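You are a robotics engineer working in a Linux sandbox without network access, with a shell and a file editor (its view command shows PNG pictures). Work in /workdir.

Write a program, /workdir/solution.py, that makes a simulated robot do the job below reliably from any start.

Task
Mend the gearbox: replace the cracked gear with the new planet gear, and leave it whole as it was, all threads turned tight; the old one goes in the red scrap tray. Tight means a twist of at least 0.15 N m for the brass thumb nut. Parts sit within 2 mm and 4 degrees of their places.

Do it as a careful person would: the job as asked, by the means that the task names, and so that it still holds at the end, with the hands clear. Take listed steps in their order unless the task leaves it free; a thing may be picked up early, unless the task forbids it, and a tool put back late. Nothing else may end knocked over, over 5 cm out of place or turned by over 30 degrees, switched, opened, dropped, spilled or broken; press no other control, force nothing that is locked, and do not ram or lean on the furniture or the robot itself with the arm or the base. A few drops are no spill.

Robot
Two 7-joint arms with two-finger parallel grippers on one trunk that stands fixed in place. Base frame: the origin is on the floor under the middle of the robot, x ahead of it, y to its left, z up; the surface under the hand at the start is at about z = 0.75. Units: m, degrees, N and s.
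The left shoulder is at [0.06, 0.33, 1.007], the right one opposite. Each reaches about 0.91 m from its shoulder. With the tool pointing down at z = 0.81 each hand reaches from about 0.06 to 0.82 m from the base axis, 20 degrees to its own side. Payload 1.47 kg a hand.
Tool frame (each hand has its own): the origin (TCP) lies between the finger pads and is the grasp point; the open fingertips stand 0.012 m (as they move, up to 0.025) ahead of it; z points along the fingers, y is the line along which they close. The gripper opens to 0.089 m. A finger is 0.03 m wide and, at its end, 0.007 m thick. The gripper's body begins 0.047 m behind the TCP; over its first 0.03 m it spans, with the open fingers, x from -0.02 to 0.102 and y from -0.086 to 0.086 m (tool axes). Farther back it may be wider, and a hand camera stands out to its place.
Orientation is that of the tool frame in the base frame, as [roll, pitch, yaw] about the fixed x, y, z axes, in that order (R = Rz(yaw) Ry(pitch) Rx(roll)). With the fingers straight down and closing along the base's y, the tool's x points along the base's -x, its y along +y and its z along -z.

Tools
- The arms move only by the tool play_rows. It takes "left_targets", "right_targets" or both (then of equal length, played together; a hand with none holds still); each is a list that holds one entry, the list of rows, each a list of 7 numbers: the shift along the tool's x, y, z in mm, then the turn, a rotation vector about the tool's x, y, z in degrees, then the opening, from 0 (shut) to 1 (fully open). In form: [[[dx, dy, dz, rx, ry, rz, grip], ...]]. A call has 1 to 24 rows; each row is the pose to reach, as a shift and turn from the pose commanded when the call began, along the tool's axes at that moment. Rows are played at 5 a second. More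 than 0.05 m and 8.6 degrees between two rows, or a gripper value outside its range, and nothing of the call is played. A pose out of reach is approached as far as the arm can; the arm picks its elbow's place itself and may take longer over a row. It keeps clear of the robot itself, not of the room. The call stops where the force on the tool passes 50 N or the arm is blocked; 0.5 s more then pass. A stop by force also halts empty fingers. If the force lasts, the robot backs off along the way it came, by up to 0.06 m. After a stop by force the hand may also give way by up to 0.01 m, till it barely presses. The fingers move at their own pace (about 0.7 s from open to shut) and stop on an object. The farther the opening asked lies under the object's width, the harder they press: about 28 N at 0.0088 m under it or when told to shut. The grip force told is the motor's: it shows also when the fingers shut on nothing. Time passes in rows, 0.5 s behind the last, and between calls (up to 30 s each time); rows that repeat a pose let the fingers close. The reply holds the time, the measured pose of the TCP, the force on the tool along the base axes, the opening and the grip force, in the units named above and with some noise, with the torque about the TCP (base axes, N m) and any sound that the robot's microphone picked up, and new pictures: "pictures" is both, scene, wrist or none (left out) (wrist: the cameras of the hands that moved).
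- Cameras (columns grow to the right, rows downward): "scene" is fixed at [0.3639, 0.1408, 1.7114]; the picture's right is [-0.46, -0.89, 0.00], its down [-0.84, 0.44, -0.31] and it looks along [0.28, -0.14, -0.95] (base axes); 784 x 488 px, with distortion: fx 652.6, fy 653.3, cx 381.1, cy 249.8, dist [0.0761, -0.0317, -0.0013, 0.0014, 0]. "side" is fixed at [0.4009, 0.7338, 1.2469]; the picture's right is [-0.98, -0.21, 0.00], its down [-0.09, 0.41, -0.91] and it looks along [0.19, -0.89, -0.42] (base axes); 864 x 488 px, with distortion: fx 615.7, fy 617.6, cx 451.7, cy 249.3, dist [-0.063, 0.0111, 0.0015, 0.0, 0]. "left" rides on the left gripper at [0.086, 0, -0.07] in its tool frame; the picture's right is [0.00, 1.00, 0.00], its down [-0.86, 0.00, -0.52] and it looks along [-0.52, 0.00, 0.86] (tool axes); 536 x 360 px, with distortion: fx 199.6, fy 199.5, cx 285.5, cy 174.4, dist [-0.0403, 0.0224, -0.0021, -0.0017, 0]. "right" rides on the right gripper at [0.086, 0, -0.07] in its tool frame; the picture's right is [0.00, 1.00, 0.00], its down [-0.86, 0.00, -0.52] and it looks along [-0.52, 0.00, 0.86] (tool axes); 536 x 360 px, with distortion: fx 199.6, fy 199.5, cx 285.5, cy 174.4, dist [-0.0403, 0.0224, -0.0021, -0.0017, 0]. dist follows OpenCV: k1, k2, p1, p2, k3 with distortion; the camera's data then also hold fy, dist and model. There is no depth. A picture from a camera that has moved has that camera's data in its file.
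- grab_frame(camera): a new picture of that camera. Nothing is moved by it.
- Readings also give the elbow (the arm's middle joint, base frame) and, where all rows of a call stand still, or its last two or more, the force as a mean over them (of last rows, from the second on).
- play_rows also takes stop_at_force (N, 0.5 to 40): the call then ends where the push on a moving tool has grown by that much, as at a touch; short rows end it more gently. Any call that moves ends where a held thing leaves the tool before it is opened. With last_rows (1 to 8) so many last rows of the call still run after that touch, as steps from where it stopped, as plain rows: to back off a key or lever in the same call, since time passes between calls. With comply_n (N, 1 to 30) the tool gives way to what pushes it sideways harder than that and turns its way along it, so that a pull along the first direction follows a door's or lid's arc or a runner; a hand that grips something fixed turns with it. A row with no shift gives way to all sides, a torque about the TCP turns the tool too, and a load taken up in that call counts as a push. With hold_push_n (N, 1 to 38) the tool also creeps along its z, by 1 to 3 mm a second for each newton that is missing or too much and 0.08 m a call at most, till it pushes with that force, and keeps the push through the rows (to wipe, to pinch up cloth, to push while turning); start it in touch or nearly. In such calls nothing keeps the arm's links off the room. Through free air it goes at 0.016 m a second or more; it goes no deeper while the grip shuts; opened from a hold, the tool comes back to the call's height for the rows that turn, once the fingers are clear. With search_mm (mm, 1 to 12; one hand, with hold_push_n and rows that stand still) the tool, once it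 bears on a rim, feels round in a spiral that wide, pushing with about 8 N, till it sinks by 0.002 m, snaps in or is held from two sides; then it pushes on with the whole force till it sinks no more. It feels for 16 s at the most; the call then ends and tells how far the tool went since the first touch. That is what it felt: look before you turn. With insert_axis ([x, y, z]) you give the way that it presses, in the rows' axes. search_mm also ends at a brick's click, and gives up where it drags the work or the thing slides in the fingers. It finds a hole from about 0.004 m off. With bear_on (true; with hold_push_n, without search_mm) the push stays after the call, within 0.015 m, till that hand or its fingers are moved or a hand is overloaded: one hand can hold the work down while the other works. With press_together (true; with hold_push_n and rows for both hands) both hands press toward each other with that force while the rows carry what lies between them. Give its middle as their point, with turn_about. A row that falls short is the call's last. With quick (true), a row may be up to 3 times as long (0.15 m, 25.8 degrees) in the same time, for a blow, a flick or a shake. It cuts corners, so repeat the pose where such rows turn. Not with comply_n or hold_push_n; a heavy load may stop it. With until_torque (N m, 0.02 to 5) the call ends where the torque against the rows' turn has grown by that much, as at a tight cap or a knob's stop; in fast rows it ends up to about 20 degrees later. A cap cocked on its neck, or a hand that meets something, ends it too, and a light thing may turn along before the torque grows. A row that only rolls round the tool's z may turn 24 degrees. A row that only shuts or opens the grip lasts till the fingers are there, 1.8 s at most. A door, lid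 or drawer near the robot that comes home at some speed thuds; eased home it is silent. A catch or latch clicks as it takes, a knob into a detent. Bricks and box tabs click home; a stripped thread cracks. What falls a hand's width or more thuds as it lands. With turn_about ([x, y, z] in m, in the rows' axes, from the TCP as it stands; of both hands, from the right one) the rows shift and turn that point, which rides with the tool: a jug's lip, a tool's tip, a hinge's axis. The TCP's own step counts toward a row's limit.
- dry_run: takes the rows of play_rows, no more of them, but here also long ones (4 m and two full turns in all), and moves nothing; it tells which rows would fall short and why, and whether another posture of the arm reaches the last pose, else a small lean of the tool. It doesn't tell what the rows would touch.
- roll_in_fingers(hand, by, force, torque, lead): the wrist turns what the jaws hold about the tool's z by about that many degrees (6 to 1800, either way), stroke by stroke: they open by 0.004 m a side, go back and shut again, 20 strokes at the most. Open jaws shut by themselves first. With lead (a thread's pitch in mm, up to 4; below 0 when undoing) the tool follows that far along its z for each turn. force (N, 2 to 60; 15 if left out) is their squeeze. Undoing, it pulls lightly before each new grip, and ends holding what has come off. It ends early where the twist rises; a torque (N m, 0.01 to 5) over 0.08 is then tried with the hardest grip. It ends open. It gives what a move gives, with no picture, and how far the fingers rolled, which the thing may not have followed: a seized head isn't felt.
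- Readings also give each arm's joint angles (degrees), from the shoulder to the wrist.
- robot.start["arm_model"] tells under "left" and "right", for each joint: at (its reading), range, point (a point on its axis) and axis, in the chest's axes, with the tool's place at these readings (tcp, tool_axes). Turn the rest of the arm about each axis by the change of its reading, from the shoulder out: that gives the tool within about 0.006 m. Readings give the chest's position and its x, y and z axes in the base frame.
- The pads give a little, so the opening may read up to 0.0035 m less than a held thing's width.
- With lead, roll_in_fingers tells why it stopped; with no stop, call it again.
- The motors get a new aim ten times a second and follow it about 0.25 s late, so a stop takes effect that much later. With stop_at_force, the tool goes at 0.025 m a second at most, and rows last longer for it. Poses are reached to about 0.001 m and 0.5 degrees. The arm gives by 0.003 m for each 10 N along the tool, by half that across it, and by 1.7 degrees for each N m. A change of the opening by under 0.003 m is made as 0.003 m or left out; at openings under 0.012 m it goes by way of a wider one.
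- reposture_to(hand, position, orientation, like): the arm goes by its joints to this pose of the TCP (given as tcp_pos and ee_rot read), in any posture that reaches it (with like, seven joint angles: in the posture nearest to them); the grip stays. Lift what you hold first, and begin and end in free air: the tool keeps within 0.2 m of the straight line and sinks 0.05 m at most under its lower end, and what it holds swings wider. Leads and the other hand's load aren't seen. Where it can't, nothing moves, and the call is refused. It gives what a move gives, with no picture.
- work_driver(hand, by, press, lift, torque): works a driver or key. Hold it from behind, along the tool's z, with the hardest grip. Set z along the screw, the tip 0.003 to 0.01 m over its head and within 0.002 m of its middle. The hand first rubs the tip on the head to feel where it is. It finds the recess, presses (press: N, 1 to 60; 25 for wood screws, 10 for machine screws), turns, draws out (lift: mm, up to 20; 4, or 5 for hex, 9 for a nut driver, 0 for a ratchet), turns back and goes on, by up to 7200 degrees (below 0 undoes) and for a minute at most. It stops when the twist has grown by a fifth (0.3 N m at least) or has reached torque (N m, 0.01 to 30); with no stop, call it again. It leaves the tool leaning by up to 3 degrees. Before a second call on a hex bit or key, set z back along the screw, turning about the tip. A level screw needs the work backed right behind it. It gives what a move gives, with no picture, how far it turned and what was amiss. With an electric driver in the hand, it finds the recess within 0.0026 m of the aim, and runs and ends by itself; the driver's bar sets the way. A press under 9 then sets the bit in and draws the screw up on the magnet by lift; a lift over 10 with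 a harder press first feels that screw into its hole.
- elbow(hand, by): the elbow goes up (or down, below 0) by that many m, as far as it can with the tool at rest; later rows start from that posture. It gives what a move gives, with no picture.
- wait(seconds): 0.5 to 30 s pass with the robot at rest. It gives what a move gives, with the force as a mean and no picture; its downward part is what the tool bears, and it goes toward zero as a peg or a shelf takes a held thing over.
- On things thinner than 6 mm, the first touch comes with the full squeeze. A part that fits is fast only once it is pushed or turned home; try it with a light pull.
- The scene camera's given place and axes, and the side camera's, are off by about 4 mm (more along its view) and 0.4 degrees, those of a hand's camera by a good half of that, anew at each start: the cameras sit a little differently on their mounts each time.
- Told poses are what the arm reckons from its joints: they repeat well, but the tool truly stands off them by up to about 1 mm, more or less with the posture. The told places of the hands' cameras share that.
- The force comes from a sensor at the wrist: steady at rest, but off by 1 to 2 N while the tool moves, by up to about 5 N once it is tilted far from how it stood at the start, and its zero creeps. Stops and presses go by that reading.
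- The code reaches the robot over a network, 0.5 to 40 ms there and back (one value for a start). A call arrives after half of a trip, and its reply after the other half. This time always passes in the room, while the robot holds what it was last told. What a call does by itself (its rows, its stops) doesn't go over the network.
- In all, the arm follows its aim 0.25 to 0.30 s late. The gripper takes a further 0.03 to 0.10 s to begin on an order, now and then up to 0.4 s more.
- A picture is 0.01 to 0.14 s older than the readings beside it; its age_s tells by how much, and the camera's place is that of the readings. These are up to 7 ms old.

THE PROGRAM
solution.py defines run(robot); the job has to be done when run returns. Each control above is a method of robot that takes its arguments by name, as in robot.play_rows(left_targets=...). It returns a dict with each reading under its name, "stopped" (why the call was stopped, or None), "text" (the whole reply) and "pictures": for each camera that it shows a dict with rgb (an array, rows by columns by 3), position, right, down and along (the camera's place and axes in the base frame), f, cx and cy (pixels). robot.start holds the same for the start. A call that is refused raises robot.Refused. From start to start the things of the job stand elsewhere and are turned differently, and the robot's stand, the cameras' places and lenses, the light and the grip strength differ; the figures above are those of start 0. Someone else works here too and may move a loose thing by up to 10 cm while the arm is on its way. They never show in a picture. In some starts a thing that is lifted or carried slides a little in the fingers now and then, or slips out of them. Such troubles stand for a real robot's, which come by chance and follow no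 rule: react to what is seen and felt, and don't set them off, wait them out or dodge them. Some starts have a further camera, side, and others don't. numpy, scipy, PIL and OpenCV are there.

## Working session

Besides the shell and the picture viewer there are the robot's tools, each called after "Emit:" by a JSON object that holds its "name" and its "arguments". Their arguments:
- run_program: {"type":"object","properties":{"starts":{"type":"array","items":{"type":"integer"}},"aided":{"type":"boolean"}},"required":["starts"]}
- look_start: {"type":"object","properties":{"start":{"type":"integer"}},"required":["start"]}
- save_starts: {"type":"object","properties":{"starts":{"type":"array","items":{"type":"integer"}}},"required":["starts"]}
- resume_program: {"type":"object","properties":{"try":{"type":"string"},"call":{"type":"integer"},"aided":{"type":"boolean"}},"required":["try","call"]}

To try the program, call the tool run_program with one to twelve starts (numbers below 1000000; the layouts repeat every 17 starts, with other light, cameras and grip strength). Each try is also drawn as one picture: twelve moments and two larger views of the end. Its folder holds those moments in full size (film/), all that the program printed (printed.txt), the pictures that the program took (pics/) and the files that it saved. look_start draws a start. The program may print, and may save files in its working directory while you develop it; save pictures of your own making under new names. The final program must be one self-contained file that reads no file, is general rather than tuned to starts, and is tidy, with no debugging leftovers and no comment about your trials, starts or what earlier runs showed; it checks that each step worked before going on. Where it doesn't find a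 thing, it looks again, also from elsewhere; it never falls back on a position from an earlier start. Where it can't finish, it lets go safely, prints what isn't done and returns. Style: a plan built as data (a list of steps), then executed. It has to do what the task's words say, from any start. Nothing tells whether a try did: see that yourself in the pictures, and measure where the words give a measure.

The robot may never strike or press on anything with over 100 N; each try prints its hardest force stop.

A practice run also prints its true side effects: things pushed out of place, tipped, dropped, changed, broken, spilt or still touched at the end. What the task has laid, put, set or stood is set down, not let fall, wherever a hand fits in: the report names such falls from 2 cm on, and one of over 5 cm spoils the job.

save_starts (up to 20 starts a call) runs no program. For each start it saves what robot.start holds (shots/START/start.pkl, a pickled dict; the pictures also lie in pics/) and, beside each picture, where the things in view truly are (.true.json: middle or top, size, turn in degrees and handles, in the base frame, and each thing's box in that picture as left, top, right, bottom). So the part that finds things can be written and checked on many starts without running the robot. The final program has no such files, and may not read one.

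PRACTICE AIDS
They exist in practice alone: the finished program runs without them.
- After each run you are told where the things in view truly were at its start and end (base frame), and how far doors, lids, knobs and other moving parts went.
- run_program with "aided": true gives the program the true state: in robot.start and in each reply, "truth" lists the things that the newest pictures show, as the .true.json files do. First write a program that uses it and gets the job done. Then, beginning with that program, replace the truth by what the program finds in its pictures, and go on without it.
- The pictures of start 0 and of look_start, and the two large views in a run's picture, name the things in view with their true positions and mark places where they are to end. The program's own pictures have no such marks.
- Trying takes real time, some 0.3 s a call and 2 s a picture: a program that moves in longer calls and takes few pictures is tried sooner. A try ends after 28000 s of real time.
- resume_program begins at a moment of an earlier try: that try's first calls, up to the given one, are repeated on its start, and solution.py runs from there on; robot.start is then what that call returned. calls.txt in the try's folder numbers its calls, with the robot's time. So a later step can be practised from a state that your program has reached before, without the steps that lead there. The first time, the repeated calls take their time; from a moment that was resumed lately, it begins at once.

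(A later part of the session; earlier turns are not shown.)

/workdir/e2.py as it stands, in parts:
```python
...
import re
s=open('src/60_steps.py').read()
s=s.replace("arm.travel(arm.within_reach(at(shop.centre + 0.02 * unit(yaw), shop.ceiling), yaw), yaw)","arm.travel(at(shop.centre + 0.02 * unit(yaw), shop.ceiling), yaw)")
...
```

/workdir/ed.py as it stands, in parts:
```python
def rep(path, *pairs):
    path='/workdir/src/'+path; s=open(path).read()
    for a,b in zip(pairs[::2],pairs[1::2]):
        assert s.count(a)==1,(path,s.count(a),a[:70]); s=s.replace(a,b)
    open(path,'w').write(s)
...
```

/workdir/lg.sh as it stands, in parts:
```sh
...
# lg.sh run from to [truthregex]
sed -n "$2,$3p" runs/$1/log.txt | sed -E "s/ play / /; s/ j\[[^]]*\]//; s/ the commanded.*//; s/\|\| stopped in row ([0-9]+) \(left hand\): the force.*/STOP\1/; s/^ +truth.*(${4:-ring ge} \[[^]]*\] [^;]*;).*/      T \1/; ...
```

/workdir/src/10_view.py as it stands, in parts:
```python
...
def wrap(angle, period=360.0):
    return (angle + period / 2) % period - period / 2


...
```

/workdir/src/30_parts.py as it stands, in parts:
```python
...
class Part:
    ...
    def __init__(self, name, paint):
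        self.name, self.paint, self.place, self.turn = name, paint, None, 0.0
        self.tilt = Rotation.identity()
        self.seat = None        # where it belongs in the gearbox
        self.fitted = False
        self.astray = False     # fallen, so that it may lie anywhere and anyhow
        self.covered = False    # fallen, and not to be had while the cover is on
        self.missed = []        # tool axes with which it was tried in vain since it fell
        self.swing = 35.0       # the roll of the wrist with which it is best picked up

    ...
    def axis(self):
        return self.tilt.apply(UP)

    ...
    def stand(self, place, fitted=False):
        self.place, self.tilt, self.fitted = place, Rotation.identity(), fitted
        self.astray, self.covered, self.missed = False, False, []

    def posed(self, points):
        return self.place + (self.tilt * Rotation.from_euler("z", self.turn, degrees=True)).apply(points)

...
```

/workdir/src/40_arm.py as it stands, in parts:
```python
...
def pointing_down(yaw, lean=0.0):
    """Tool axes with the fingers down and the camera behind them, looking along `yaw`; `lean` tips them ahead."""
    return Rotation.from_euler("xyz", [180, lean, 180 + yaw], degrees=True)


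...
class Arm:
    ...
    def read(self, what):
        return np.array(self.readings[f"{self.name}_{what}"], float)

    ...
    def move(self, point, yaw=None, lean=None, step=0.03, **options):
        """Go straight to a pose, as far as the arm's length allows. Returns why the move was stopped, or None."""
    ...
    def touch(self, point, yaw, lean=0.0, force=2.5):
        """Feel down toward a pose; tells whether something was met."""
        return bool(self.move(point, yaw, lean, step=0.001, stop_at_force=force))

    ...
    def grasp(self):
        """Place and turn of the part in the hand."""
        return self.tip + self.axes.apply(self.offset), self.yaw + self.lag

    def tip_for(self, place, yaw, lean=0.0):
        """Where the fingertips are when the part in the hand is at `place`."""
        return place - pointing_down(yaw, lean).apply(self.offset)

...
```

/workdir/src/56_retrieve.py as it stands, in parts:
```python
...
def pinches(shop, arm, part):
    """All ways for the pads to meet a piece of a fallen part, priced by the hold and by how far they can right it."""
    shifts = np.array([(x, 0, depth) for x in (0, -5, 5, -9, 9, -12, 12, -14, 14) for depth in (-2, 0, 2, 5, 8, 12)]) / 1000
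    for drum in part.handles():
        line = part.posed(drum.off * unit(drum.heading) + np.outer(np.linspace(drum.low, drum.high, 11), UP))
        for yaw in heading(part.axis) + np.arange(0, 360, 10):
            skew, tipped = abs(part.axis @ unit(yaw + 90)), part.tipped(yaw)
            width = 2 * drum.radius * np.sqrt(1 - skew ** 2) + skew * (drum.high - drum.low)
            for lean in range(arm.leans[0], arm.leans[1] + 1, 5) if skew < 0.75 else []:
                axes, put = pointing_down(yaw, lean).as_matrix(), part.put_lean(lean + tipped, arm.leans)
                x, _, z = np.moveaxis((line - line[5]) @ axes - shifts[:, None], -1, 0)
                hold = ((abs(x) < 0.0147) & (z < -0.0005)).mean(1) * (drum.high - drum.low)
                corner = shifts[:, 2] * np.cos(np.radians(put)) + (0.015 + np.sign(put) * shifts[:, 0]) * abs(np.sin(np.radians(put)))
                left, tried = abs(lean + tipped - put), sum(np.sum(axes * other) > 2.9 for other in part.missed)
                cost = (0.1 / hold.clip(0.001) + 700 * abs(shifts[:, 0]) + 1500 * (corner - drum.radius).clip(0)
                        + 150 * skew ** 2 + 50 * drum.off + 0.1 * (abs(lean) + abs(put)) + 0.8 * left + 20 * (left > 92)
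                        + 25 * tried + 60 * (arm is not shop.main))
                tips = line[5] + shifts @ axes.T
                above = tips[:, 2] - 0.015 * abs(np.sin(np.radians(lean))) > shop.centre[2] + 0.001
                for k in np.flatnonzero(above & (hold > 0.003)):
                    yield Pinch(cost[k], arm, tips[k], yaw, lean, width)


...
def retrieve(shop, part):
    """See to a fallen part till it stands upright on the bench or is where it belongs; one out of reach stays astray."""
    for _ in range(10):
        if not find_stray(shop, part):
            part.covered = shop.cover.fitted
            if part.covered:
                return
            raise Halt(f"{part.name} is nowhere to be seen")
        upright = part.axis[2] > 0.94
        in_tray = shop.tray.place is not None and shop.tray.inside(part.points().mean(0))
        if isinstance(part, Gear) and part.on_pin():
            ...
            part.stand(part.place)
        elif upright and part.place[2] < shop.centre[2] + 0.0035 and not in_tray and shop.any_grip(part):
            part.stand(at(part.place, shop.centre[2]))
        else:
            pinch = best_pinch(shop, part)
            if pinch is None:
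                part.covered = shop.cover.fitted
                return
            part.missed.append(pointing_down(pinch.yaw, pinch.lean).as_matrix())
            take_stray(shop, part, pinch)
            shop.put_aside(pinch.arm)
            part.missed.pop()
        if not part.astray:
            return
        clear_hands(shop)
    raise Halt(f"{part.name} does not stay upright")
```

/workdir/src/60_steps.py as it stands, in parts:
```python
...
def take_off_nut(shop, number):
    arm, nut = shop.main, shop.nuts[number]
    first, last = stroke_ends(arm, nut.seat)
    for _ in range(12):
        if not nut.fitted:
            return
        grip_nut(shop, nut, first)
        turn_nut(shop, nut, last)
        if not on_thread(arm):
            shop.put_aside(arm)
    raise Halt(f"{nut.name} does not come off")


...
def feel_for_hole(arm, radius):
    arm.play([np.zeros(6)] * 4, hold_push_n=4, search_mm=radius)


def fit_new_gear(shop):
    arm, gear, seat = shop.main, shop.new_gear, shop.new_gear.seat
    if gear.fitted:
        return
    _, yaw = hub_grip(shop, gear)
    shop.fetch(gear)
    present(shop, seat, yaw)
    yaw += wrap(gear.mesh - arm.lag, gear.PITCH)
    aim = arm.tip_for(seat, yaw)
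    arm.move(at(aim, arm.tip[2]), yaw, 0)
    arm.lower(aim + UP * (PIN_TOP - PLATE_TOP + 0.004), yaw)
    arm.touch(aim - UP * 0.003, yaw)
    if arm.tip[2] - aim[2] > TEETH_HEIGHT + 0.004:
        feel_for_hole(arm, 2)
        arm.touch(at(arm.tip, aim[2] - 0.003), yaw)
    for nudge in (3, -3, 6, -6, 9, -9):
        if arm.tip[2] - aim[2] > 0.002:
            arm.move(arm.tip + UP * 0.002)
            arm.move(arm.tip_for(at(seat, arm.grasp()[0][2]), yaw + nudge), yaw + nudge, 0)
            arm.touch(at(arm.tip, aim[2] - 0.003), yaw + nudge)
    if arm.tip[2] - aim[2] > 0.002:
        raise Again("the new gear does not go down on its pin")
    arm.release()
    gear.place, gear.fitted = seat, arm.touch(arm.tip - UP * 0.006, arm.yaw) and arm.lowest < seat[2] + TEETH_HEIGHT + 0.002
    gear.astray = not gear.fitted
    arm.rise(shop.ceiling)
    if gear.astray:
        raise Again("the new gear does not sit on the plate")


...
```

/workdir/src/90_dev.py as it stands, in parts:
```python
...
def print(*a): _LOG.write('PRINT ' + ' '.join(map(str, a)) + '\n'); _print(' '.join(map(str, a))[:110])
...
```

```bash
cd /workdir; grep -n "PRINT\|best_pinch\|STEP\|set_down" runs/021_start33/log.txt | cut -c1-150 | sed -n 1,80p; cat src/55_stray.py
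```

```text
1:STEP 0 tuck_elbows[] after call 0 t0
4:STEP 1 find_gearbox[] after call 2 t4
10:STEP 2 measure_gearbox[] after call 5 t8
34:STEP 3 take_stock[] after call 20 t32
69:STEP 4 take_off_nut[0] after call 29 t46
132:  set_down(,left,[626.3 210.  751.9]) = None [0.1s]
133:STEP 5 take_off_nut[1] after call 83 t133
194:  set_down(,left,[486.3 140.  751.9]) !! Again('the second nut slipped out of the fingers')
195:PRINT trying again: the second nut slipped out of the fingers
241:  best_pinch(,second nut) = (115.1,left,[407.8 212.1 766.5],262.9,-60,0.03803) [0.2s]
262:  set_down(,left,[436.3 120.  751.9]) = None [0.2s]
308:  best_pinch(,second nut) = (115.5,left,[433.9 105.5 766.4],244.2,-60,0.03797) [0.2s]
329:  set_down(,left,[436.3  80.  751.9]) = None [0.2s]
367:  best_pinch(,second nut) = (114.5,left,[430.   67.  766.4],244.8,-60,0.03792) [0.2s]
389:  set_down(,left,[436.3  60.  751.9]) = None [0.1s]
435:  best_pinch(,second nut) = (114.1,left,[438.7  89.  766.5],241.3,-60,0.03795) [0.2s]
457:  set_down(,left,[436.3  70.  751.9]) = None [0.1s]
503:  best_pinch(,second nut) = (113.7,left,[434.8  99.3 766.7],247.4,-60,0.03809) [0.2s]
515:PRINT trying again: the fingers did not get hold of the second nut
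554:  best_pinch(,second nut) = (123.5,left,[431.4   3.1 761.7],135,35,0.03793) [0.4s]
575:  set_down(,left,[436.3  50.  751.9]) = None [0.2s]
621:  best_pinch(,second nut) = (28.27,left,[415.7  76.6 759.5],304.9,25,0.0378) [0.1s]
642:  set_down(,left,[436.3  80.  751.9]) = None [0.2s]
671:STEP 6 take_off_nut[2] after call 482 t908
735:  set_down(,left,[486.3  10.  751.9]) = None [0.1s]
736:STEP 7 take_off_cover[] after call 537 t1008
749:  set_down(,left,[526.3 230.  751.9]) = None [0.1s]
750:STEP 8 find_cracked_gear[] after call 548 t1027
756:STEP 9 scrap_cracked_gear[] after call 550 t1030
782:  set_down(,left,[636.9 -99.  754.9]) = None [0.1s]
793:STEP 10 fit_new_gear[] after call 574 t1073
826:STEP 11 fit_cover[] after call 594 t1111
858:STEP 12 screw_on_nut[0] after call 615 t1151
925:STEP 13 screw_on_nut[1] after call 669 t1249
942:PRINT trying again: the second nut slipped out of the fingers
985:  best_pinch(,second nut) = (120.1,left,[452.6 106.9 761.5],92.87,35,0.03885) [0.7s]
1006:  set_down(,left,[436.3  80.  751.9]) = None [0.2s]
1111:STEP 14 screw_on_nut[2] after call 801 t1490
1178:STEP 15 look_over[] after call 855 t1587
1195:STEP 16 stand_back[] after call 863 t1605
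1199:PRINT the gearbox is mended

# ---------------------------------------------------------------- finding a part that has fallen

def votes_for(paint, view, rgb, size):
    """How each pixel speaks for (up to 1) or against (down to -1) a part of that paint, with a radius of `size` pixels."""
    hue, saturation, value = cv2.split(cv2.cvtColor(rgb / 255, cv2.COLOR_RGB2HSV))
    if paint == PALE:
        grey = rgb.mean(-1) * (saturation < 0.3) + 1
        ground = cv2.blur(morph(grey, cv2.MORPH_OPEN, 1.3 * size), (int(size),) * 2).clip(view.bench_grey)
        return morph(np.where(grey > 1, (6 * np.log(grey / ground) - 1).clip(-0.4, 1), -1), cv2.MORPH_CLOSE, 0.2 * size)
    tint = saturation * (3 - 2 * abs(wrap(hue - paint[0])) / paint[1]).clip(0, 1) * (value > 0.06)
    ground = cv2.medianBlur((255 * tint.clip(0, 1)).astype(np.uint8), 2 * int(2.5 * size) + 1) / 255
    votes = (8 * ((tint - ground) / (0.7 - ground).clip(0.2) - 0.25)).clip(-1, 1)
    if paint == BLUE:
        return votes
    glare = glaring(rgb) * (cv2.blur(rgb.min(-1), (int(5 * size),) * 2) < 170)
    halo = (6 * cv2.GaussianBlur(1.0 * (rgb.min(-1) > 235), (0, 0), 0.4 * size)).clip(0, 1)
    return glare + (1 - glare) * votes * (1 - halo)


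class Sight:
    """What one picture says about a part near `centre`, on a grid of cells square to the line of sight."""

    def __init__(self, shop, view, centre, half, cell, part, bodies, fine=3):
        along = centre - view.place
        right = np.cross(view.axes[:, 1], along)
        self.axes = np.array([v / np.linalg.norm(v) for v in (right, np.cross(along, right), along)]).T
        self.eye, self.scale, self.size = view.place, np.linalg.norm(along) / cell, 2 * int(half / cell)
        ticks = ((np.arange(self.size * fine) + 0.5) / fine - self.size / 2) * cell
        points = centre + np.stack(np.meshgrid(ticks, ticks), -1) @ self.axes[:, :2].T
        rgb, seen = view.sample(points)

        def in_cells(image):
            image = cv2.resize((image * seen * view.clear(points)).astype(np.float32), (self.size,) * 2, interpolation=cv2.INTER_AREA)
            return np.pad(image[1:-1, 1:-1], 1).ravel()

        bore = part.bore / cell * fine
        darker = morph(cv2.GaussianBlur(brightness(rgb), (0, 0), 0.4 * bore), cv2.MORPH_BLACKHAT, 1.7 * bore)
        self.spots = in_cells(np.tanh(2 * darker) - 0.4)
        votes = votes_for(part.paint, view, rgb, part.radius / cell * fine)
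        self.votes = in_cells(np.minimum(votes, ~shop.before_clutter(view.place, points)))
        self.depth = np.full(self.size ** 2, np.inf)
        for paint, body in bodies:
            cells, _, depth = self.cells(body)
            np.minimum.at(self.depth, cells, depth)
            if paint in (part.paint, PALE):
                self.votes[cells] = self.votes[cells].clip(max=0)

    def cells(self, points):
        """The cell in which each point lies, whether no known body hides it, and its depth."""
        x, y, depth = np.moveaxis((points - self.eye) @ self.axes, -1, 0)
        column, row = ((v / depth * self.scale + self.size / 2).clip(0, self.size - 1).astype(int) for v in (x, y))
        cells = row * self.size + column
        return cells, depth < self.depth[cells] + 0.002, depth

    def blobs(self, points, radius):
        """How much the picture has a patch of the part's paint, of a radius in cells, at each point."""
        paint = self.votes.clip(0).reshape(self.size, self.size)
        cells, visible, _ = self.cells(points)
        return (cv2.GaussianBlur(paint, (0, 0), 0.5 * radius) - cv2.GaussianBlur(paint, (0, 0), 1.5 * radius)).ravel()[cells] * visible

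    def outlines(self, clouds):
        """For each cloud of points, the sum of the votes of the cells in which it would show."""
        cells, visible, _ = self.cells(clouds)
        covered = np.zeros((len(clouds), self.size ** 2), np.float32)
        np.put_along_axis(covered, cells * visible, 1, axis=1)
        return covered @ self.votes

    def bores(self, mouths):
        """For each pair of ends of a bore, how well a dark spot shows at the one that faces the camera."""
        cells, visible, depth = self.cells(mouths)
        facing = (depth[:, ::-1] - depth) / np.linalg.norm(mouths[0, 0] - mouths[0, 1])
        return (self.spots[cells] * visible * (2 * facing - 0.4).clip(0, 1)).sum(1)


def likely_places(shop, part, views, near):
    """Where, on the bench round `near` or on the gearbox, the pictures agree on a patch of the part's paint."""
    cell, ticks = 0.0025, np.arange(-0.25, 0.25, 0.004)
    points = shop.centre + np.stack(np.meshgrid(ticks, ticks, np.arange(0.008, 0.105, 0.008)), -1).reshape(-1, 3)
    on_gearbox = points[np.linalg.norm((points - shop.centre)[:, :2], axis=1) < PLATE_RADIUS + 0.7 * part.radius]
    on_bench = points[points[:, 2] < shop.centre[2] + part.radius + 0.006] + at(near - shop.centre, 0)
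    points, bodies = np.vstack([on_gearbox, on_bench]), shop.bodies(part, 0.0012)
    score = sum(Sight(shop, view, at(near, shop.centre[2]), 0.3, cell, part, bodies, fine=1).blobs(points, part.radius / cell) for view in views)
    for _ in range(4):
        best = points[np.argmax(score)]
        score[np.linalg.norm(points - best, axis=1) < 1.5 * part.radius] = -np.inf
        yield best


def fit_pose(shop, part, views, guess):
    """The resting pose near `guess` that best fits the pictures: how well it does, the part's place, and its rotation."""
    bulk, cell, half = part.drums[0], 0.0009 + 0.04 * part.radius, 1.4 * part.radius + 0.015
    middle, size = UP * (bulk.low + bulk.high) / 2, 2 * int(half / cell)
    shape, mouths = surface(part.drums, cell) - middle, np.outer([0, part.height], UP) - middle
    face, bodies = surface((bulk._replace(low=0, high=0),), cell), shop.bodies(part, 0.75 * cell)
    sights = [Sight(shop, view, guess, half, cell, part, bodies) for view in views]
    area = np.pi * (bulk.radius ** 2 - bulk.inner ** 2) / cell ** 2

    def voxels(points):
        return tuple(np.moveaxis(((points - guess) / cell + size / 2).clip(0, size - 1).astype(int), -1, 0))

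    solid, around = np.zeros((size,) * 3, bool), np.vstack([points for _, points in bodies])
    if part.seat is not None:
        around = around[(np.linalg.norm((around - part.seat)[:, :2], axis=1) > part.radius) | (around[:, 2] < part.seat[2] - 0.001)]
    solid[voxels(around)] = True
    solid = np.pad(solid[1:-1, 1:-1, 1:-1], 1)

    def merit(poses, weight=1.0):
        """A pose is a place, a rotation vector, and a number for how much blur thickens the outline.

        What faces upward is lit best, and of a pale part little else shows.
        """
        places, axes = poses[:, None, :3], Rotation.from_rotvec(poses[:, 3:6]).as_matrix().transpose(0, 2, 1)
        growth = 1 + cell * (0.7 * np.tanh(poses[:, 6:, None]) - 0.4) / [bulk.radius, bulk.radius, (bulk.high - bulk.low) / 2]
        clouds, thick = places + shape @ axes, places + (shape * growth) @ axes + UP * 0.0012
        seen = np.mean([sight.outlines(thick) / area + 0.4 * sight.bores(places + mouths @ axes) for sight in sights], 0)
        if part.paint == PALE:
            upward = axes[:, 2, 2]
            top = places + (face * growth + np.sign(upward)[:, None, None] * (UP * bulk.high - middle)) @ axes
            seen += 0.35 * abs(upward) * np.mean([sight.outlines(top) / area for sight in sights], 0)
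        low = clouds[..., 2].min(1)
        sunk, raised = (shop.centre[2] - 0.002 - low).clip(0), (low - guess[2] + part.height / 2) / part.radius
        return seen - 100 * sunk - 0.11 * weight * raised - 3 * solid[voxels(0.9 * clouds + 0.1 * places)].mean(1)

    random = np.random.default_rng(0)
    poses = np.hstack([np.tile(guess, (48, 1)), Rotation.from_quat(random.normal(size=(48, 4))).as_rotvec(), np.zeros((48, 1))])
    scores, steps = merit(poses), np.repeat([0.003 + 0.05 * part.radius, 0.45, 1.5], [3, 3, 1])
    for count, spread in enumerate(np.geomspace(1, 0.05, 48)):
        kept = np.argsort(-scores)[:48 >> count // 12]
        tries = np.tile(poses[kept], (192 // len(kept), 1)) + spread * steps * random.normal(size=(192, 7))
        poses, scores = np.vstack([poses[kept], tries]), np.concatenate([scores[kept], merit(tries)])
        best = scores.reshape(-1, len(kept)).argmax(0) * len(kept) + np.arange(len(kept))
        poses, scores = poses[best], scores[best]
    pose = poses[np.argmax(scores)]
    rotation = Rotation.from_rotvec(pose[3:6])
    return merit(pose[None], weight=0)[0], pose[:3] - rotation.apply(middle), rotation


def survey(shop, point):
    """Pictures of a place from four sides."""
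    arm, views = shop.use(shop.main), []
    arm.opening, point = 1.0, np.minimum(point, shop.centre + [0.1, 1, 1])
    for swing in sorted((30, 120, 210, 300), reverse=bool(arm.swing(arm.tip, arm.yaw) > 180)):
        yaw = arm.yaw_at(point, swing)
        arm.travel(at(point - 0.035 * unit(yaw), shop.ceiling + 0.01), yaw)
        views.append(arm.look())
    return views


def find_stray(shop, part):
    """Look for a fallen part, first where it was lost, and learn how it lies. Tells whether it was found."""
    for near in [part.place, *(shop.centre + np.array([[-0.12, 0, 0], [0, 0.15, 0], [0.05, -0.15, 0], [-0.25, 0, 0]]))]:
        views = survey(shop, near)
        fits = [fit_pose(shop, part, views, guess) for guess in likely_places(shop, part, views, near)]
        score, place, rotation = max(fits, key=lambda fit: fit[0])
        middle = place + rotation.apply(UP * part.height / 2)
        if score > 0.3:
            if apart(middle, near) > 0.02:
                views += survey(shop, middle)
            part.lay(*fit_pose(shop, part, views, middle)[1:])
            part.confirm(views)
            return True
    return False
```

```bash
cd /workdir; sed -n "228,270p;300,335p" runs/021_start33/log.txt | sed -E 's/^ +truth.*/&/; s/(sun|planet|ring|gearbox|cracked|red scr)[^;]*;? ?//g; s/ j\[[^]]*\]//; s/ the commanded.*//; s/ play / /' | grep -v "repo\|n2 \[0.0, 0.0, 0.0, 0.0, 0.0, 0.0, 1" | cut -c1-200
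```

```text
      truth brass t [627, 210, 759] -85/0; brass t [406, 204, 757] -175/180; brass t [571, 54, 837] -90/0; 
    #158 t260 l n7 [-35.1, 34.9, -0.0, -0.0, 0.0, 44.9, 1.0] -> [412.3, 169.1, 899.5] [179.9, 0.0, -35.2] F[0.6, -0.1, 0.2] T-0.01 w88.9 
    #159 t262 l n2 [0.0, 0.0, -0.0, 0.0, 0.0, 45.1, 1.0] -> [412.2, 168.9, 899.6] [179.9, 0.0, -80.3] F[0.3, -0.1, 0.2] T0.0 w88.9 
    #160 t262 l n1 [-0.0, -0.1, -0.1, 0.0, -0.0, -0.1, 1.0] -> [412.3, 169.0, 899.6] [179.9, 0.0, -80.1] F[0.3, -0.1, 0.3] T0.0 w88.9 
      truth brass t [627, 210, 759] -85/0; brass t [406, 204, 757] -175/180; brass t [571, 54, 837] -90/0; 
    #162 t265 l n7 [-35.0, 34.9, -0.1, 0.0, -0.0, 45.0, 1.0] -> [372.1, 197.4, 899.5] [179.8, -0.1, -125.0] F[0.2, -0.2, 0.2] T0.0 w88.9 
    #163 t266 l n2 [0.0, 0.0, -0.0, 0.0, 0.0, 44.9, 1.0] -> [372.4, 197.5, 900.3] [179.8, -0.1, -170.2] F[0.1, -0.2, 0.2] T-0.01 w88.9 
    #164 t267 l n1 [0.1, 0.0, 0.0, 0.0, -0.0, -0.0, 1.0] -> [372.3, 197.5, 900.3] [179.9, 0.0, -170.1] F[0.2, -0.1, 0.3] T0.0 w88.9 
      truth brass t [627, 210, 759] -85/0; brass t [406, 204, 757] -175/180; brass t [571, 54, 837] -90/0; 
  survey(,[406.5 203.6 757.9]) = (pic154,pic157,pic161,pic165) [0.2s]
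  fit_pose(,second nut,(pic142,pic145,pic148,pic152,pic154,pic157),[406.5 203.6 757.9]) = (1.143,[406.5 203.7 765.4],axis[ 0.02 -0.02 -1.  ]) [3.7s]
  best_pinch(,second nut) = (115.1,left,[407.8 212.1 766.5],262.9,-60,0.03803) [0.2s]
    #166 t274 l n1 [-0.3, -0.0, -9.9, 0.0, -0.0, 0.0, 0.4] -> [372.4, 197.6, 910.4] [179.9, 0.0, -170.1] F[0.6, -0.5, 0.2] T-0.01 w38.5 
    #167 t276 l n9 [0.0, 0.0, -0.0, 0.0, 0.0, -208.0, 0.4] -> [372.5, 198.0, 909.6] [179.8, 0.0, 38.4] F[0.7, -0.2, 0.2] T-0.01 w38.5 
    #168 t278 l n6 [12.3, 34.8, 0.0, 0.0, 0.0, -44.9, 0.4] -> [403.6, 177.6, 910.1] [-179.9, 0.1, 83.1] F[0.4, -0.3, 0.2] T-0.01 w38.5 
    #169 t280 l n9 [-21.6, -0.0, 12.5, -0.0, 60.0, 0.0, 0.4] -> [401.2, 156.4, 897.2] [179.4, -60.0, 83.6] F[0.7, -0.7, 0.5] T0.05 w38.5 
    #170 t285 l n10 [-85.1, -0.1, 49.1, 0.0, -0.0, 0.1, 0.4] -> [400.7, 156.2, 799.3] [-179.7, -60.1, 82.8] F[0.7, -0.7, 0.4] T0.05 w38.5 stop_at_force=6
    #171 t287 l n4 [-0.0, 0.0, 32.0, -0.0, -0.0, -0.0, 0.4] -> [404.7, 183.9, 783.0] [-179.7, -60.1, 82.8] F[0.6, -0.8, 0.3] T0.04 w38.5 stop_at_force=4
    #172 t289 l n8 [-0.0, -0.1, 8.0, -0.0, -0.0, -0.0, 0.4] -> [405.2, 190.8, 779.0] [-179.7, -60.1, 82.3] F[0.5, -1.1, 0.5] T0.03 w38.5 stop_at_force=3
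    #173 t290 l n1 [0.0, 0.0, 0.0, 0.0, 0.0, 0.0, 0.0] -> [405.2, 190.8, 778.9] [-179.7, -60.1, 82.3] F[0.4, -1.1, 0.5] T0.02 w22.4 
    #174 t292 l n9 [0.0, 0.2, -39.8, 0.1, -0.0, -0.1, 0.0] -> [400.7, 156.4, 799.2] [-179.7, -60.0, 82.6] F[0.5, -1.0, 0.0] T0.06 w22.4 stop_at_force=12
  take_stray(,second nut,(115.1,left,[407.8 212.1 766.5],262.9,-60,0.03803)) = None [0.0s]
  free_spot(,second nut,[465.8 117.8 751.9],) = [436.3 120.  751.9] [0.1s]
    #175 t294 l n4 [79.8, -0.4, -46.1, -0.3, 0.0, 0.1, 0.0] -> [399.9, 156.8, 891.4] [-179.7, -60.0, 82.3] F[0.7, -1.2, 0.0] T0.05 w22.4 
    #176 t296 l n9 [22.0, -0.6, 12.6, -0.2, -60.0, 0.3, 0.0] -> [402.7, 178.6, 904.1] [-180.0, 0.2, 82.4] F[0.3, -0.5, -0.2] T-0.01 w22.4 
    #177 t298 l n3 [-45.3, 43.0, 0.3, 0.0, 0.0, 12.3, 0.0] -> [438.9, 127.2, 904.3] [179.9, 0.1, 70.0] F[0.4, -0.3, -0.1] T-0.02 w22.4 
    #178 t299 l n5 [14.4, 0.0, 4.6, 0.0, -35.0, -0.0, 0.0] -> [444.6, 141.5, 900.2] [179.5, 35.2, 69.6] F[0.3, 0.0, 0.0] T0.0 w22.4 
    #179 t304 l n10 [53.5, -0.1, 76.5, 0.0, 0.0, -0.0, 0.0] -> [444.3, 141.6, 805.5] [-179.8, 35.1, 69.9] F[0.2, -0.1, -0.3] T0.01 w22.4 stop_at_force=6
    #180 t308 l n17 [10.0, -0.0, 14.0, -0.0, -0.0, 0.0, 0.0] -> [444.1, 141.5, 788.3] [-179.9, 35.1, 69.9] F[0.5, -0.1, -0.3] T-0.02 w22.4 stop_at_force=2.5
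    #181 t310 l n16 [8.9, 0.1, 13.0, -0.0, 0.1, -0.0, 0.0] -> [444.4, 141.5, 781.2] [-179.9, 35.1, 69.8] F[0.4, -0.1, 0.5] T0.0 w22.4 stop_at_force=2.5 || stopped in row 10 (left hand): the force on t
    #182 t311 l n1 [0.0, 0.0, 0.0, 0.0, 0.0, 0.0, 0.4] -> [444.4, 141.5, 781.2] [-179.9, 35.1, 69.8] F[0.5, 0.2, 0.4] T-0.01 w35.7 
    #183 t312 l n4 [-59.9, -0.2, -85.2, -0.1, 0.0, -0.0, 0.4] -> [443.4, 141.5, 884.8] [180.0, 34.9, 70.0] F[0.5, 0.4, 0.0] T-0.01 w35.7 
  set_down(,left,[436.3 120.  751.9]) = None [0.2s]
    #184 t314 l n4 [-61.9, -0.8, -87.6, -0.1, 0.2, -0.1, 0.4] -> [442.3, 141.8, 993.1] [179.6, 34.7, 70.2] F[0.4, 0.0, -0.3] T0.0 w35.7 
    #185 t316 l n5 [-14.6, -0.8, 4.1, 0.0, 34.9, -0.1, 0.4] -> [437.0, 128.3, 997.8] [179.8, -0.3, 70.4] F[0.2, -0.4, 0.2] T-0.02 w35.7 
    #186 t318 l n10 [0.0, 0.0, -0.0, 0.0, 0.0, 233.5, 0.4] -> [436.6, 128.2, 997.5] [-179.9, 0.2, -163.1] F[0.4, -0.3, 0.0] T-0.02 w35.7 
    #187 t320 l n8 [8.2, 171.4, -144.4, -0.0, 0.1, -11.1, 0.4] -> [378.9, 289.8, 1142.1] [-179.9, 0.0, -151.9] F[0.2, -0.6, 0.0] T-0.02 w35.7 
    #189 t324 l n10 [53.9, -155.6, 242.3, -0.0, -0.1, 26.2, 1.0] -> [405.0, 126.6, 899.8] [-179.8, 0.1, -178.2] F[0.5, -0.2, -0.2] T-0.01 w88.9 
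      truth brass t [627, 210, 759] -85/0; brass t [430, 98, 757] 172/180; brass t [571, 54, 837] -90/0; 
      truth brass t [627, 210, 759] -85/0; brass t [430, 98, 757] 172/180; brass t [571, 54, 837] -90/0; 
    #210 t360 l n7 [-35.0, 35.0, -0.0, -0.0, -0.0, 45.1, 1.0] -> [394.8, 98.6, 899.9] [180.0, -0.2, -137.1] F[0.1, -0.4, 0.3] T-0.01 w88.9 
    #211 t361 l n2 [0.0, 0.0, -0.0, 0.0, 0.0, 44.8, 1.0] -> [395.5, 99.2, 899.9] [-179.9, -0.2, 178.0] F[0.0, -0.3, -0.1] T-0.01 w88.9 
    #212 t362 l n1 [-0.0, -0.0, 0.0, -0.0, -0.0, 0.0, 1.0] -> [395.0, 98.7, 900.0] [-179.9, -0.2, 178.0] F[0.1, -0.6, 0.2] T-0.01 w88.9 
      truth brass t [627, 210, 759] -85/0; brass t [430, 98, 757] 172/180; brass t [571, 54, 837] -90/0; 
  survey(,[430.2  97.6 758.2]) = (pic202,pic205,pic209,pic213) [0.2s]
  fit_pose(,second nut,(pic190,pic193,pic196,pic200,pic202,pic205),[430.2  97.6 758.2]) = (1.139,[430.   97.8 765.3],axis[ 0.01 -0.02 -1.  ]) [3.5s]
  best_pinch(,second nut) = (115.5,left,[433.9 105.5 766.4],244.2,-60,0.03797) [0.2s]
    #214 t368 l n1 [0.1, -0.2, -10.0, -0.0, 0.1, -0.1, 0.4] -> [395.5, 98.4, 909.8] [-179.9, 0.0, 178.0] F[0.3, -0.5, 0.1] T-0.01 w37.4 
    #215 t371 l n9 [0.0, 0.0, -0.0, 0.0, 0.0, -201.2, 0.4] -> [395.6, 99.3, 910.1] [-180.0, 0.2, 19.4] F[0.4, -0.5, 0.0] T-0.01 w37.4 
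    #216 t372 l n6 [14.2, 30.8, -0.0, -0.1, 0.1, -45.0, 0.4] -> [419.5, 74.6, 909.1] [-179.9, 0.1, 64.4] F[0.5, -0.3, 0.1] T0.0 w37.4 
    #217 t375 l n9 [-21.7, -0.1, 12.4, -0.0, 60.0, 0.0, 0.4] -> [409.0, 54.8, 897.4] [-179.8, -60.1, 64.0] F[0.2, -0.8, 0.3] T0.03 w37.4 
    #218 t380 l n10 [-85.2, 0.1, 49.2, -0.0, -0.0, -0.0, 0.4] -> [409.0, 55.1, 799.4] [-179.8, -60.1, 64.1] F[0.2, -1.0, 0.2] T0.04 w37.4 stop_at_force=6
    #219 t382 l n4 [-0.1, 0.1, 32.0, -0.0, -0.0, -0.0, 0.4] -> [421.1, 79.7, 783.0] [-179.7, -60.0, 64.0] F[0.1, -1.0, 0.4] T0.02 w37.4 stop_at_force=4
    #220 t384 l n9 [0.0, 0.0, 8.0, -0.0, -0.0, -0.0, 0.4] -> [424.8, 85.6, 779.3] [-179.8, -60.0, 64.0] F[0.2, -1.1, 0.1] T0.03 w37.4 stop_at_force=3
    #221 t385 l n1 [0.0, 0.0, 0.0, 0.0, 0.0, 0.0, 0.0] -> [424.7, 85.6, 779.2] [-179.8, -60.0, 64.0] F[0.4, -0.9, 0.2] T0.04 w22.7 
    #222 t387 l n9 [0.1, 0.3, -40.3, -0.0, -0.0, -0.0, 0.0] -> [409.8, 54.1, 799.5] [-179.8, -60.0, 64.0] F[0.2, -1.1, 0.0] T0.03 w22.7 stop_at_force=12
  take_stray(,second nut,(115.5,left,[433.9 105.5 766.4],244.2,-60,0.03797)) = None [0.0s]
  free_spot(,second nut,[456.4  76.9 751.9],) = [436.3  80.  751.9] [0.0s]
    #223 t389 l n4 [79.4, 0.1, -46.0, -0.2, 0.0, 0.1, 0.0] -> [409.1, 54.5, 891.4] [179.9, -59.9, 64.1] F[0.2, -1.1, -0.3] T0.03 w22.7 
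    #224 t391 l n8 [21.9, -0.6, 12.4, 0.1, -60.0, -0.1, 0.0] -> [418.8, 74.3, 903.6] [179.6, 0.1, 64.0] F[0.4, -0.5, -0.2] T-0.01 w22.7 
    #225 t392 l n1 [21.8, 12.8, 0.3, 0.1, 0.0, -5.9, 0.0] -> [439.0, 87.7, 903.3] [180.0, -0.1, 70.1] F[0.2, -0.5, -0.3] T-0.01 w22.7 
    #226 t394 l n5 [14.4, 0.1, 4.5, 0.0, -35.0, 0.0, 0.0] -> [444.9, 101.7, 899.0] [-179.8, 35.0, 70.1] F[0.0, -0.2, -0.5] T0.01 w22.7 
    #227 t398 l n10 [53.4, 0.0, 76.3, -0.0, 0.0, 0.0, 0.0] -> [444.1, 101.4, 805.5] [179.7, 34.8, 69.8] F[0.2, -0.2, -0.6] T0.0 w22.7 stop_at_force=6
    #228 t402 l n17 [9.8, -0.1, 14.1, 0.1, 0.1, 0.1, 0.0] -> [444.5, 101.8, 788.3] [179.7, 34.8, 69.8] F[0.4, -0.6, -0.5] T-0.02 w22.7 stop_at_force=2.5
    #229 t405 l n16 [9.0, 0.1, 12.9, -0.0, -0.1, -0.1, 0.0] -> [444.9, 101.3, 781.0] [179.7, 34.8, 69.9] F[0.2, -0.3, -0.3] T0.01 w22.7 stop_at_force=2.5 || stopped in row 10 (left hand): the force on
    #230 t406 l n1 [0.0, 0.0, 0.0, 0.0, 0.0, 0.0, 0.4] -> [444.9, 101.3, 781.0] [179.7, 34.8, 69.9] F[0.1, -0.2, -0.1] T0.01 w35.7 
    #231 t407 l n4 [-59.6, 0.6, -85.7, 0.3, -0.0, 0.0, 0.4] -> [444.7, 101.0, 885.2] [-179.7, 34.8, 70.2] F[0.0, -0.5, 0.4] T0.02 w35.7 
  set_down(,left,[436.3  80.  751.9]) = None [0.2s]
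    #232 t408 l n4 [-61.4, -0.4, -87.8, -0.2, 0.0, -0.2, 0.4] -> [445.3, 102.0, 992.7] [-179.8, 34.7, 70.2] F[0.1, -0.2, -0.3] T-0.01 w35.7 
    #233 t410 l n5 [-13.5, 0.2, 3.8, -0.0, 34.8, -0.0, 0.4] -> [441.0, 89.0, 997.7] [-179.9, 0.1, 70.2] F[0.4, -0.2, 0.5] T-0.01 w35.7 
    #234 t413 l n10 [0.0, 0.0, -0.0, 0.0, 0.0, 237.5, 0.4] -> [440.7, 88.6, 997.2] [179.9, -0.2, -167.9] F[-0.2, -0.4, 0.4] T-0.02 w35.7 
    #235 t415 l n9 [15.3, 209.7, -144.7, 0.0, -0.0, -15.3, 0.4] -> [380.9, 291.2, 1141.2] [-180.0, -0.3, -152.4] F[0.4, -0.6, 0.2] T-0.01 w35.7 
    #237 t421 l n11 [71.8, -191.1, 241.0, 0.1, -0.2, 30.2, 1.0] -> [404.2, 88.0, 900.7] [-179.7, 0.1, 177.6] F[0.4, -0.7, -0.2] T-0.01 w88.9 
```

```bash
cd /workdir; cat > solution.py <<'E'
import numpy as np
def show(tag,r):
    print(tag,np.round(np.array(r['left_tcp_pos'])*1000,1),r['left_force'],r['left_gripper_width'],r['stopped'] and r['stopped'][:30])
def truth(robot):
    r=robot.grab_frame(camera='left')
    for t in r['truth']:
        if 'nut' in t['name'] and t['centre'][0]<0.5: print('   ',t['centre'],t['yaw'],t['tilt'],t['foot_top_z'])
def run(robot):
    show('start',robot.start); truth(robot)
    rows=[[0.574*k,0,0.819*k,0,0,0,0] for k in range(1,17)]
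    show('touch',robot.play_rows(left_targets=[rows],stop_at_force=2.5)); truth(robot)
    show('open',robot.play_rows(left_targets=[[[0,0,0,0,0,0,0.4]]])); truth(robot)
    show('up',robot.play_rows(left_targets=[[[-15*k,0,-21*k,0,0,0,0.4] for k in (1,2,3)]])); truth(robot)
E
```

```text
(no output)
```

Emit:
{"name": "resume_program", "arguments": {"try": "021_start33", "call": 180, "aided": true}}

```text
start 33: the program ran to its end; ended at 312 s after 7 calls; force stops 0; side effects: none; picture: runs/023_start33/film.png
truly, at the start (base frame, m): sun gear middle [0.586, 0.08, 0.811], turned -90.0 degrees; planet gear middle [0.616, 0.08, 0.811], turned 10.0 degrees; planet gear middle [0.534, -0.052, 0.762], turned -134.0 degrees; planet gear middle [0.571, 0.054, 0.811], turned -110.0 degrees; ring gear middle [0.586, 0.08, 0.811], turned -90.0 degrees; gearbox cover middle [0.586, 0.08, 0.826], turned -90.0 degrees; brass thumb nut middle [0.616, 0.08, 0.837], turned -90.0 degrees; brass thumb nut middle [0.571, 0.106, 0.837], turned -90.0 degrees; brass thumb nut middle [0.571, 0.054, 0.837], turned -90.0 degrees; cracked gear middle [0.571, 0.106, 0.811], turned 130.0 degrees; scrap top [0.636, -0.097, 0.756], turned -8.0 degrees; red scrap tray middle [0.636, -0.097, 0.763], turned -8.0 degrees; nozzle case middle [0.471, 0.415, 0.773], turned -90.0 degrees; glue stick middle [0.561, 0.415, 0.793], turned -90.0 degrees; grease pot middle [0.471, 0.495, 0.771], turned -90.0 degrees; cleaner bottle middle [0.561, 0.495, 0.8], turned -90.0 degrees
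truly, at the end (base frame, m): sun gear middle [0.586, 0.08, 0.811], turned -90.0 degrees; planet gear middle [0.616, 0.08, 0.811], turned 10.0 degrees; planet gear middle [0.534, -0.052, 0.762], turned -134.0 degrees; planet gear middle [0.571, 0.054, 0.811], turned -110.0 degrees; ring gear middle [0.586, 0.08, 0.811], turned -90.0 degrees; gearbox cover middle [0.586, 0.08, 0.826], turned -90.0 degrees; brass thumb nut middle [0.627, 0.21, 0.759], turned -85.0 degrees; brass thumb nut middle [0.444, 0.117, 0.761], turned 164.0 degrees; brass thumb nut middle [0.571, 0.054, 0.837], turned -90.0 degrees; cracked gear middle [0.571, 0.106, 0.811], turned 130.0 degrees; scrap top [0.636, -0.097, 0.756], turned -8.0 degrees; nozzle case middle [0.471, 0.415, 0.773], turned -90.0 degrees; glue stick middle [0.561, 0.415, 0.793], turned -90.0 degrees; red scrap tray middle [0.636, -0.097, 0.763], turned -8.0 degrees; grease pot middle [0.471, 0.495, 0.771], turned -90.0 degrees; cleaner bottle middle [0.561, 0.495, 0.8], turned -90.0 degrees
start [444.2 141.6 788.5] [0.5, -0.1, -0.3] 0.0224 None
    [0.437, 0.12, 0.777] 159.0 85 [0.763, 0.791]
touch [444.4 141.4 781.1] [0.3, -0.1, 0.5] 0.0224 stopped in row 10 (left hand):
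    [0.437, 0.12, 0.77] 159.0 85 [0.756, 0.784]
open [444.4 141.4 781.1] [0.2, 0.2, 0.3] 0.0357 None
    [0.442, 0.118, 0.762] 164.0 90 [0.745, 0.778]
up [443.5 141.  858.4] [0.4, 0.1, -0.2] 0.0357 None
    [0.444, 0.117, 0.761] 164.0 90 [0.745, 0.777]
```

```bash
cd /workdir; cat > t_flip.py <<'E'
import re,glob,sys,numpy as np
for d in sorted(glob.glob('runs/0[0-9][0-9]_start*')):
    try: L=open(d+'/log.txt').read().split('\n')
    except: continue
    ev=[];ax=None;cur=None
    for l in L:
        m=re.search(r'fit_pose\(,(\w+ nut).*axis\[([^\]]*)\]',l)
        if m: ax=round(np.degrees(np.arccos(np.clip(float(m.group(2).split()[2]),-1,1))))
        m=re.search(r'best_pinch\(,(\w+ nut)\) = \(([\d.]+),(\w+),\[([^\]]*)\],[-\d.]+,([-\d]+)',l)
        if m: ev.append(f"[{ax} z{m.group(4).split()[2]} L{m.group(5)} c{float(m.group(2)):.0f}"); cur=1
        if cur and 'stop_at_force=2.5' in l and (m:=re.search(r'-> \[[^\]]*\] \[[^,]*, ([-\d.]+)',l)): lean=round(float(m.group(1)))
        if cur and 'set_down' in l: ev.append(f">{lean}]" if '!!' not in l else '!!]'); cur=0
        if cur and 'PRINT' in l: ev.append('X]'); cur=0
        if l.startswith('STEP') and ev and ev[-1]!='|': ev.append('|')
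    if any(re.match(r'\[1[5-8]\d',e) for e in ev): print(d[5:],' '.join(ev))
E
python3 t_flip.py
```

```text
015_start0 [180 z756.7 L15 c114 >-55] [88 z760.5 L25 c29 >-55] |
015_start5 [180 z765.4 L-55 c110 >25] [91 z760.6 L25 c32 >-55] |
016_start12 [0 z838.7 L0 c22 >4] | [180 z765.7 L-55 c110 >25] [90 z760.7 L25 c32 >-55] |
016_start13 [180 z756.2 L-10 c132 >-55] [180 z766.5 L-55 c118 >25] [91 z761.2 L25 c32 >-55] |
017_start10 [39 z822.2 L-45 c63 >-60] [180 z767.5 L-60 c116 >35] [89 z761.1 L30 c26 >-59] |
017_start9 [180 z766.5 L-60 c106 >35] [92 z761. L30 c26 >-60] |
018_start10 [169 z756.9 L-10 c143 >-60] [180 z767.7 L-60 c116 >35] [180 z767.8 L-60 c115 >35] [89 z766. L-55 c30 >34] |
018_start12 [180 z767.9 L-60 c114 X] [180 z766.2 L-60 c105 >35] [91 z761. L30 c26 >-60] |
018_start13 [180 z765.5 L-50 c113 >35] |
018_start14 [180 z755.1 L5 c138 >-60] [91 z761.1 L30 c26 >-60] | [41 z759.1 L-15 c22 >-55]
018_start15 [180 z766.4 L-60 c105 >35] [90 z765.3 L-55 c35 >35] |
018_start6 [180 z767.2 L-60 c116 >35] [180 z767.2 L-60 c116 >35] [180 z767.2 L-60 c116 >35] [172 z766.6 L-60 c104 >35] [180 z766.2 L-60 c104 >35] |
018_start7 [180 z756.4 L-10 c155 >-60] [180 z767.8 L-60 c115 >35] [180 z766.8 L-60 c104 >35] [180 z766.3 L-60 c107 X] |
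019_start16 [172 z754.3 L0 c143 >-60] [180 z766.5 L-60 c116 >35] [180 z766.4 L-60 c115 >35] [84 z760.1 L25 c26 >-59] | [180 z766.1 L-55 c118 >35] [89 z759.7 L25 c28 >-60] | [89 z765.4 L-50 c100 >35] [89 z759.8 L25 c28 !!] [180 z766.5 L-60 c115 >35] | [116 z819.7 L-35 c117 >-60] | [180 z766.5 L-60 c116 >35] [180 z766.4 L-60 c115 >35] [86 z760. L25 c25 >-60] |
019_start3 [172 z766.7 L-60 c108 >35] [89 z760. L25 c28 >-60] | [84 z822. L-45 c53 >35] |
021_start33 [180 z766.5 L-60 c115 >35] [180 z766.4 L-60 c116 >35] [180 z766.4 L-60 c114 >35] [180 z766.5 L-60 c114 >35] [180 z766.7 L-60 c114 X] [180 z761.7 L35 c124 >-60] [89 z759.5 L25 c28 >-60] | [172 z761.5 L35 c120 >-60] |
021_start38 [172 z766.6 L-60 c106 >35] [89 z759.8 L25 c28 >-60]
```

```bash
cd /workdir; cp -r src src_v3; cat ed.py; python3 - <<'E'
from ed import *
rep('src/56_retrieve.py',
"""                left, tried = abs(lean + tipped - put), sum(np.sum(axes * other) > 2.9 for other in part.missed)
                cost = (0.1 / hold.clip(0.001) + 700 * abs(shifts[:, 0]) + 1500 * (corner - drum.radius).clip(0)
                        + 150 * skew ** 2 + 50 * drum.off + 0.1 * (abs(lean) + abs(put)) + 0.8 * left + 20 * (left > 92)
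                        + 25 * tried + 60 * (arm is not shop.main))
""",
"""                drop, left = (corner - drum.radius).clip(0) + (corner - part.radius).clip(0), abs(lean + tipped - put)
                cost = (0.1 / hold.clip(0.001) + 700 * abs(shifts[:, 0]) + 1500 * drop + 150 * skew ** 2 + 50 * drum.off
                        + 0.1 * (abs(lean) + abs(put)) + 0.8 * left + 20 * (left > 106)
                        + 12 * part.tried(yaw, lean) + 60 * (arm is not shop.main))
""",
"""            part.missed.append(pointing_down(pinch.yaw, pinch.lean).as_matrix())
""","""            part.pinched.append((pinch.yaw, pinch.lean, part.axis[2]))
""",
"""            part.missed.pop()
""","",
"for _ in range(10):","for _ in range(12):")
rep('src/30_parts.py',
"        self.missed = []        # tool axes with which it was tried in vain since it fell\n",
"        self.pinched = []       # since it fell: yaw and lean of each pinch, and how upright it then lay\n",
"self.astray, self.covered, self.missed = False, False, []","self.astray, self.covered, self.pinched = False, False, []",
"""    def posed(self, points):""",
'''    def tried(self, yaw, lean):
        """How many pinches with that lean have left it lying as it does; those with that yaw count twice."""
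        return sum(1 + (abs(wrap(yaw - old_yaw)) < 18) for old_yaw, old_lean, upright in self.pinched
                   if abs(lean - old_lean) < 12 and abs(upright - self.axis[2]) < 0.3)

    def posed(self, points):''')
rep('src/60_steps.py',
"""        feel_for_hole(arm, 2)
        arm.touch(at(arm.tip, aim[2] - 0.003), yaw)
    for nudge in (3, -3, 6, -6, 9, -9):
        if arm.tip[2] - aim[2] > 0.002:
            arm.move(arm.tip + UP * 0.002)
            arm.move(arm.tip_for(at(seat, arm.grasp()[0][2]), yaw + nudge), yaw + nudge, 0)
            arm.touch(at(arm.tip, aim[2] - 0.003), yaw + nudge)
""",
"""        feel_for_hole(arm, 2)
    for nudge in (0, 3, -3, 6, -6, 9, -9):
        if nudge and arm.tip[2] - aim[2] > TEETH_HEIGHT - 0.002:    # once in mesh it is not lifted, or the loose ring would come along
            arm.move(arm.tip + UP * 0.0015)
        if arm.tip[2] - aim[2] > 0.002:
            if nudge:
                arm.move(arm.tip_for(at(seat, arm.grasp()[0][2]), yaw + nudge), yaw + nudge, 0)
            arm.touch(at(arm.tip, aim[2] - 0.003), yaw + nudge, force=7)
""")
E
grep -n "missed" src/*.py
```

```text
def rep(path, *pairs):
    path='/workdir/src/'+path; s=open(path).read()
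    for a,b in zip(pairs[::2],pairs[1::2]):
        assert s.count(a)==1,(path,s.count(a),a[:70]); s=s.replace(a,b)
    open(path,'w').write(s)
def between(path, start, end, new):
    path='/workdir/src/'+path; s=open(path).read()
    assert s.count(start)==1,(path,s.count(start),start); i=s.index(start); j=s.index(end,i+len(start)) if end else len(s)
    open(path,'w').write(s[:i]+new+s[j:])
src/30_parts.py:40:        self.missed = []        # tool axes with which it was tried in vain since it fell
src/30_parts.py:58:        self.astray, self.covered, self.missed = False, False, []
src/56_retrieve.py:20:                left, tried = abs(lean + tipped - put), sum(np.sum(axes * other) > 2.9 for other in part.missed)
src/56_retrieve.py:111:            part.missed.append(pointing_down(pinch.yaw, pinch.lean).as_matrix())
src/56_retrieve.py:114:            part.missed.pop()
src/60_steps.py:328:    arm, missed = shop.main, False
src/60_steps.py:340:        if missed:
src/60_steps.py:343:        nut.place, missed = stud, TrueTraceback (most recent call last):
  File "<stdin>", line 2, in <module>
  File "/workdir/ed.py", line 2, in rep
    path='/workdir/src/'+path; s=open(path).read()
                                 ~~~~^^^^^^
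FileNotFoundError: [Errno 2] No such file or directory: '/workdir/src/src/56_retrieve.py'
```

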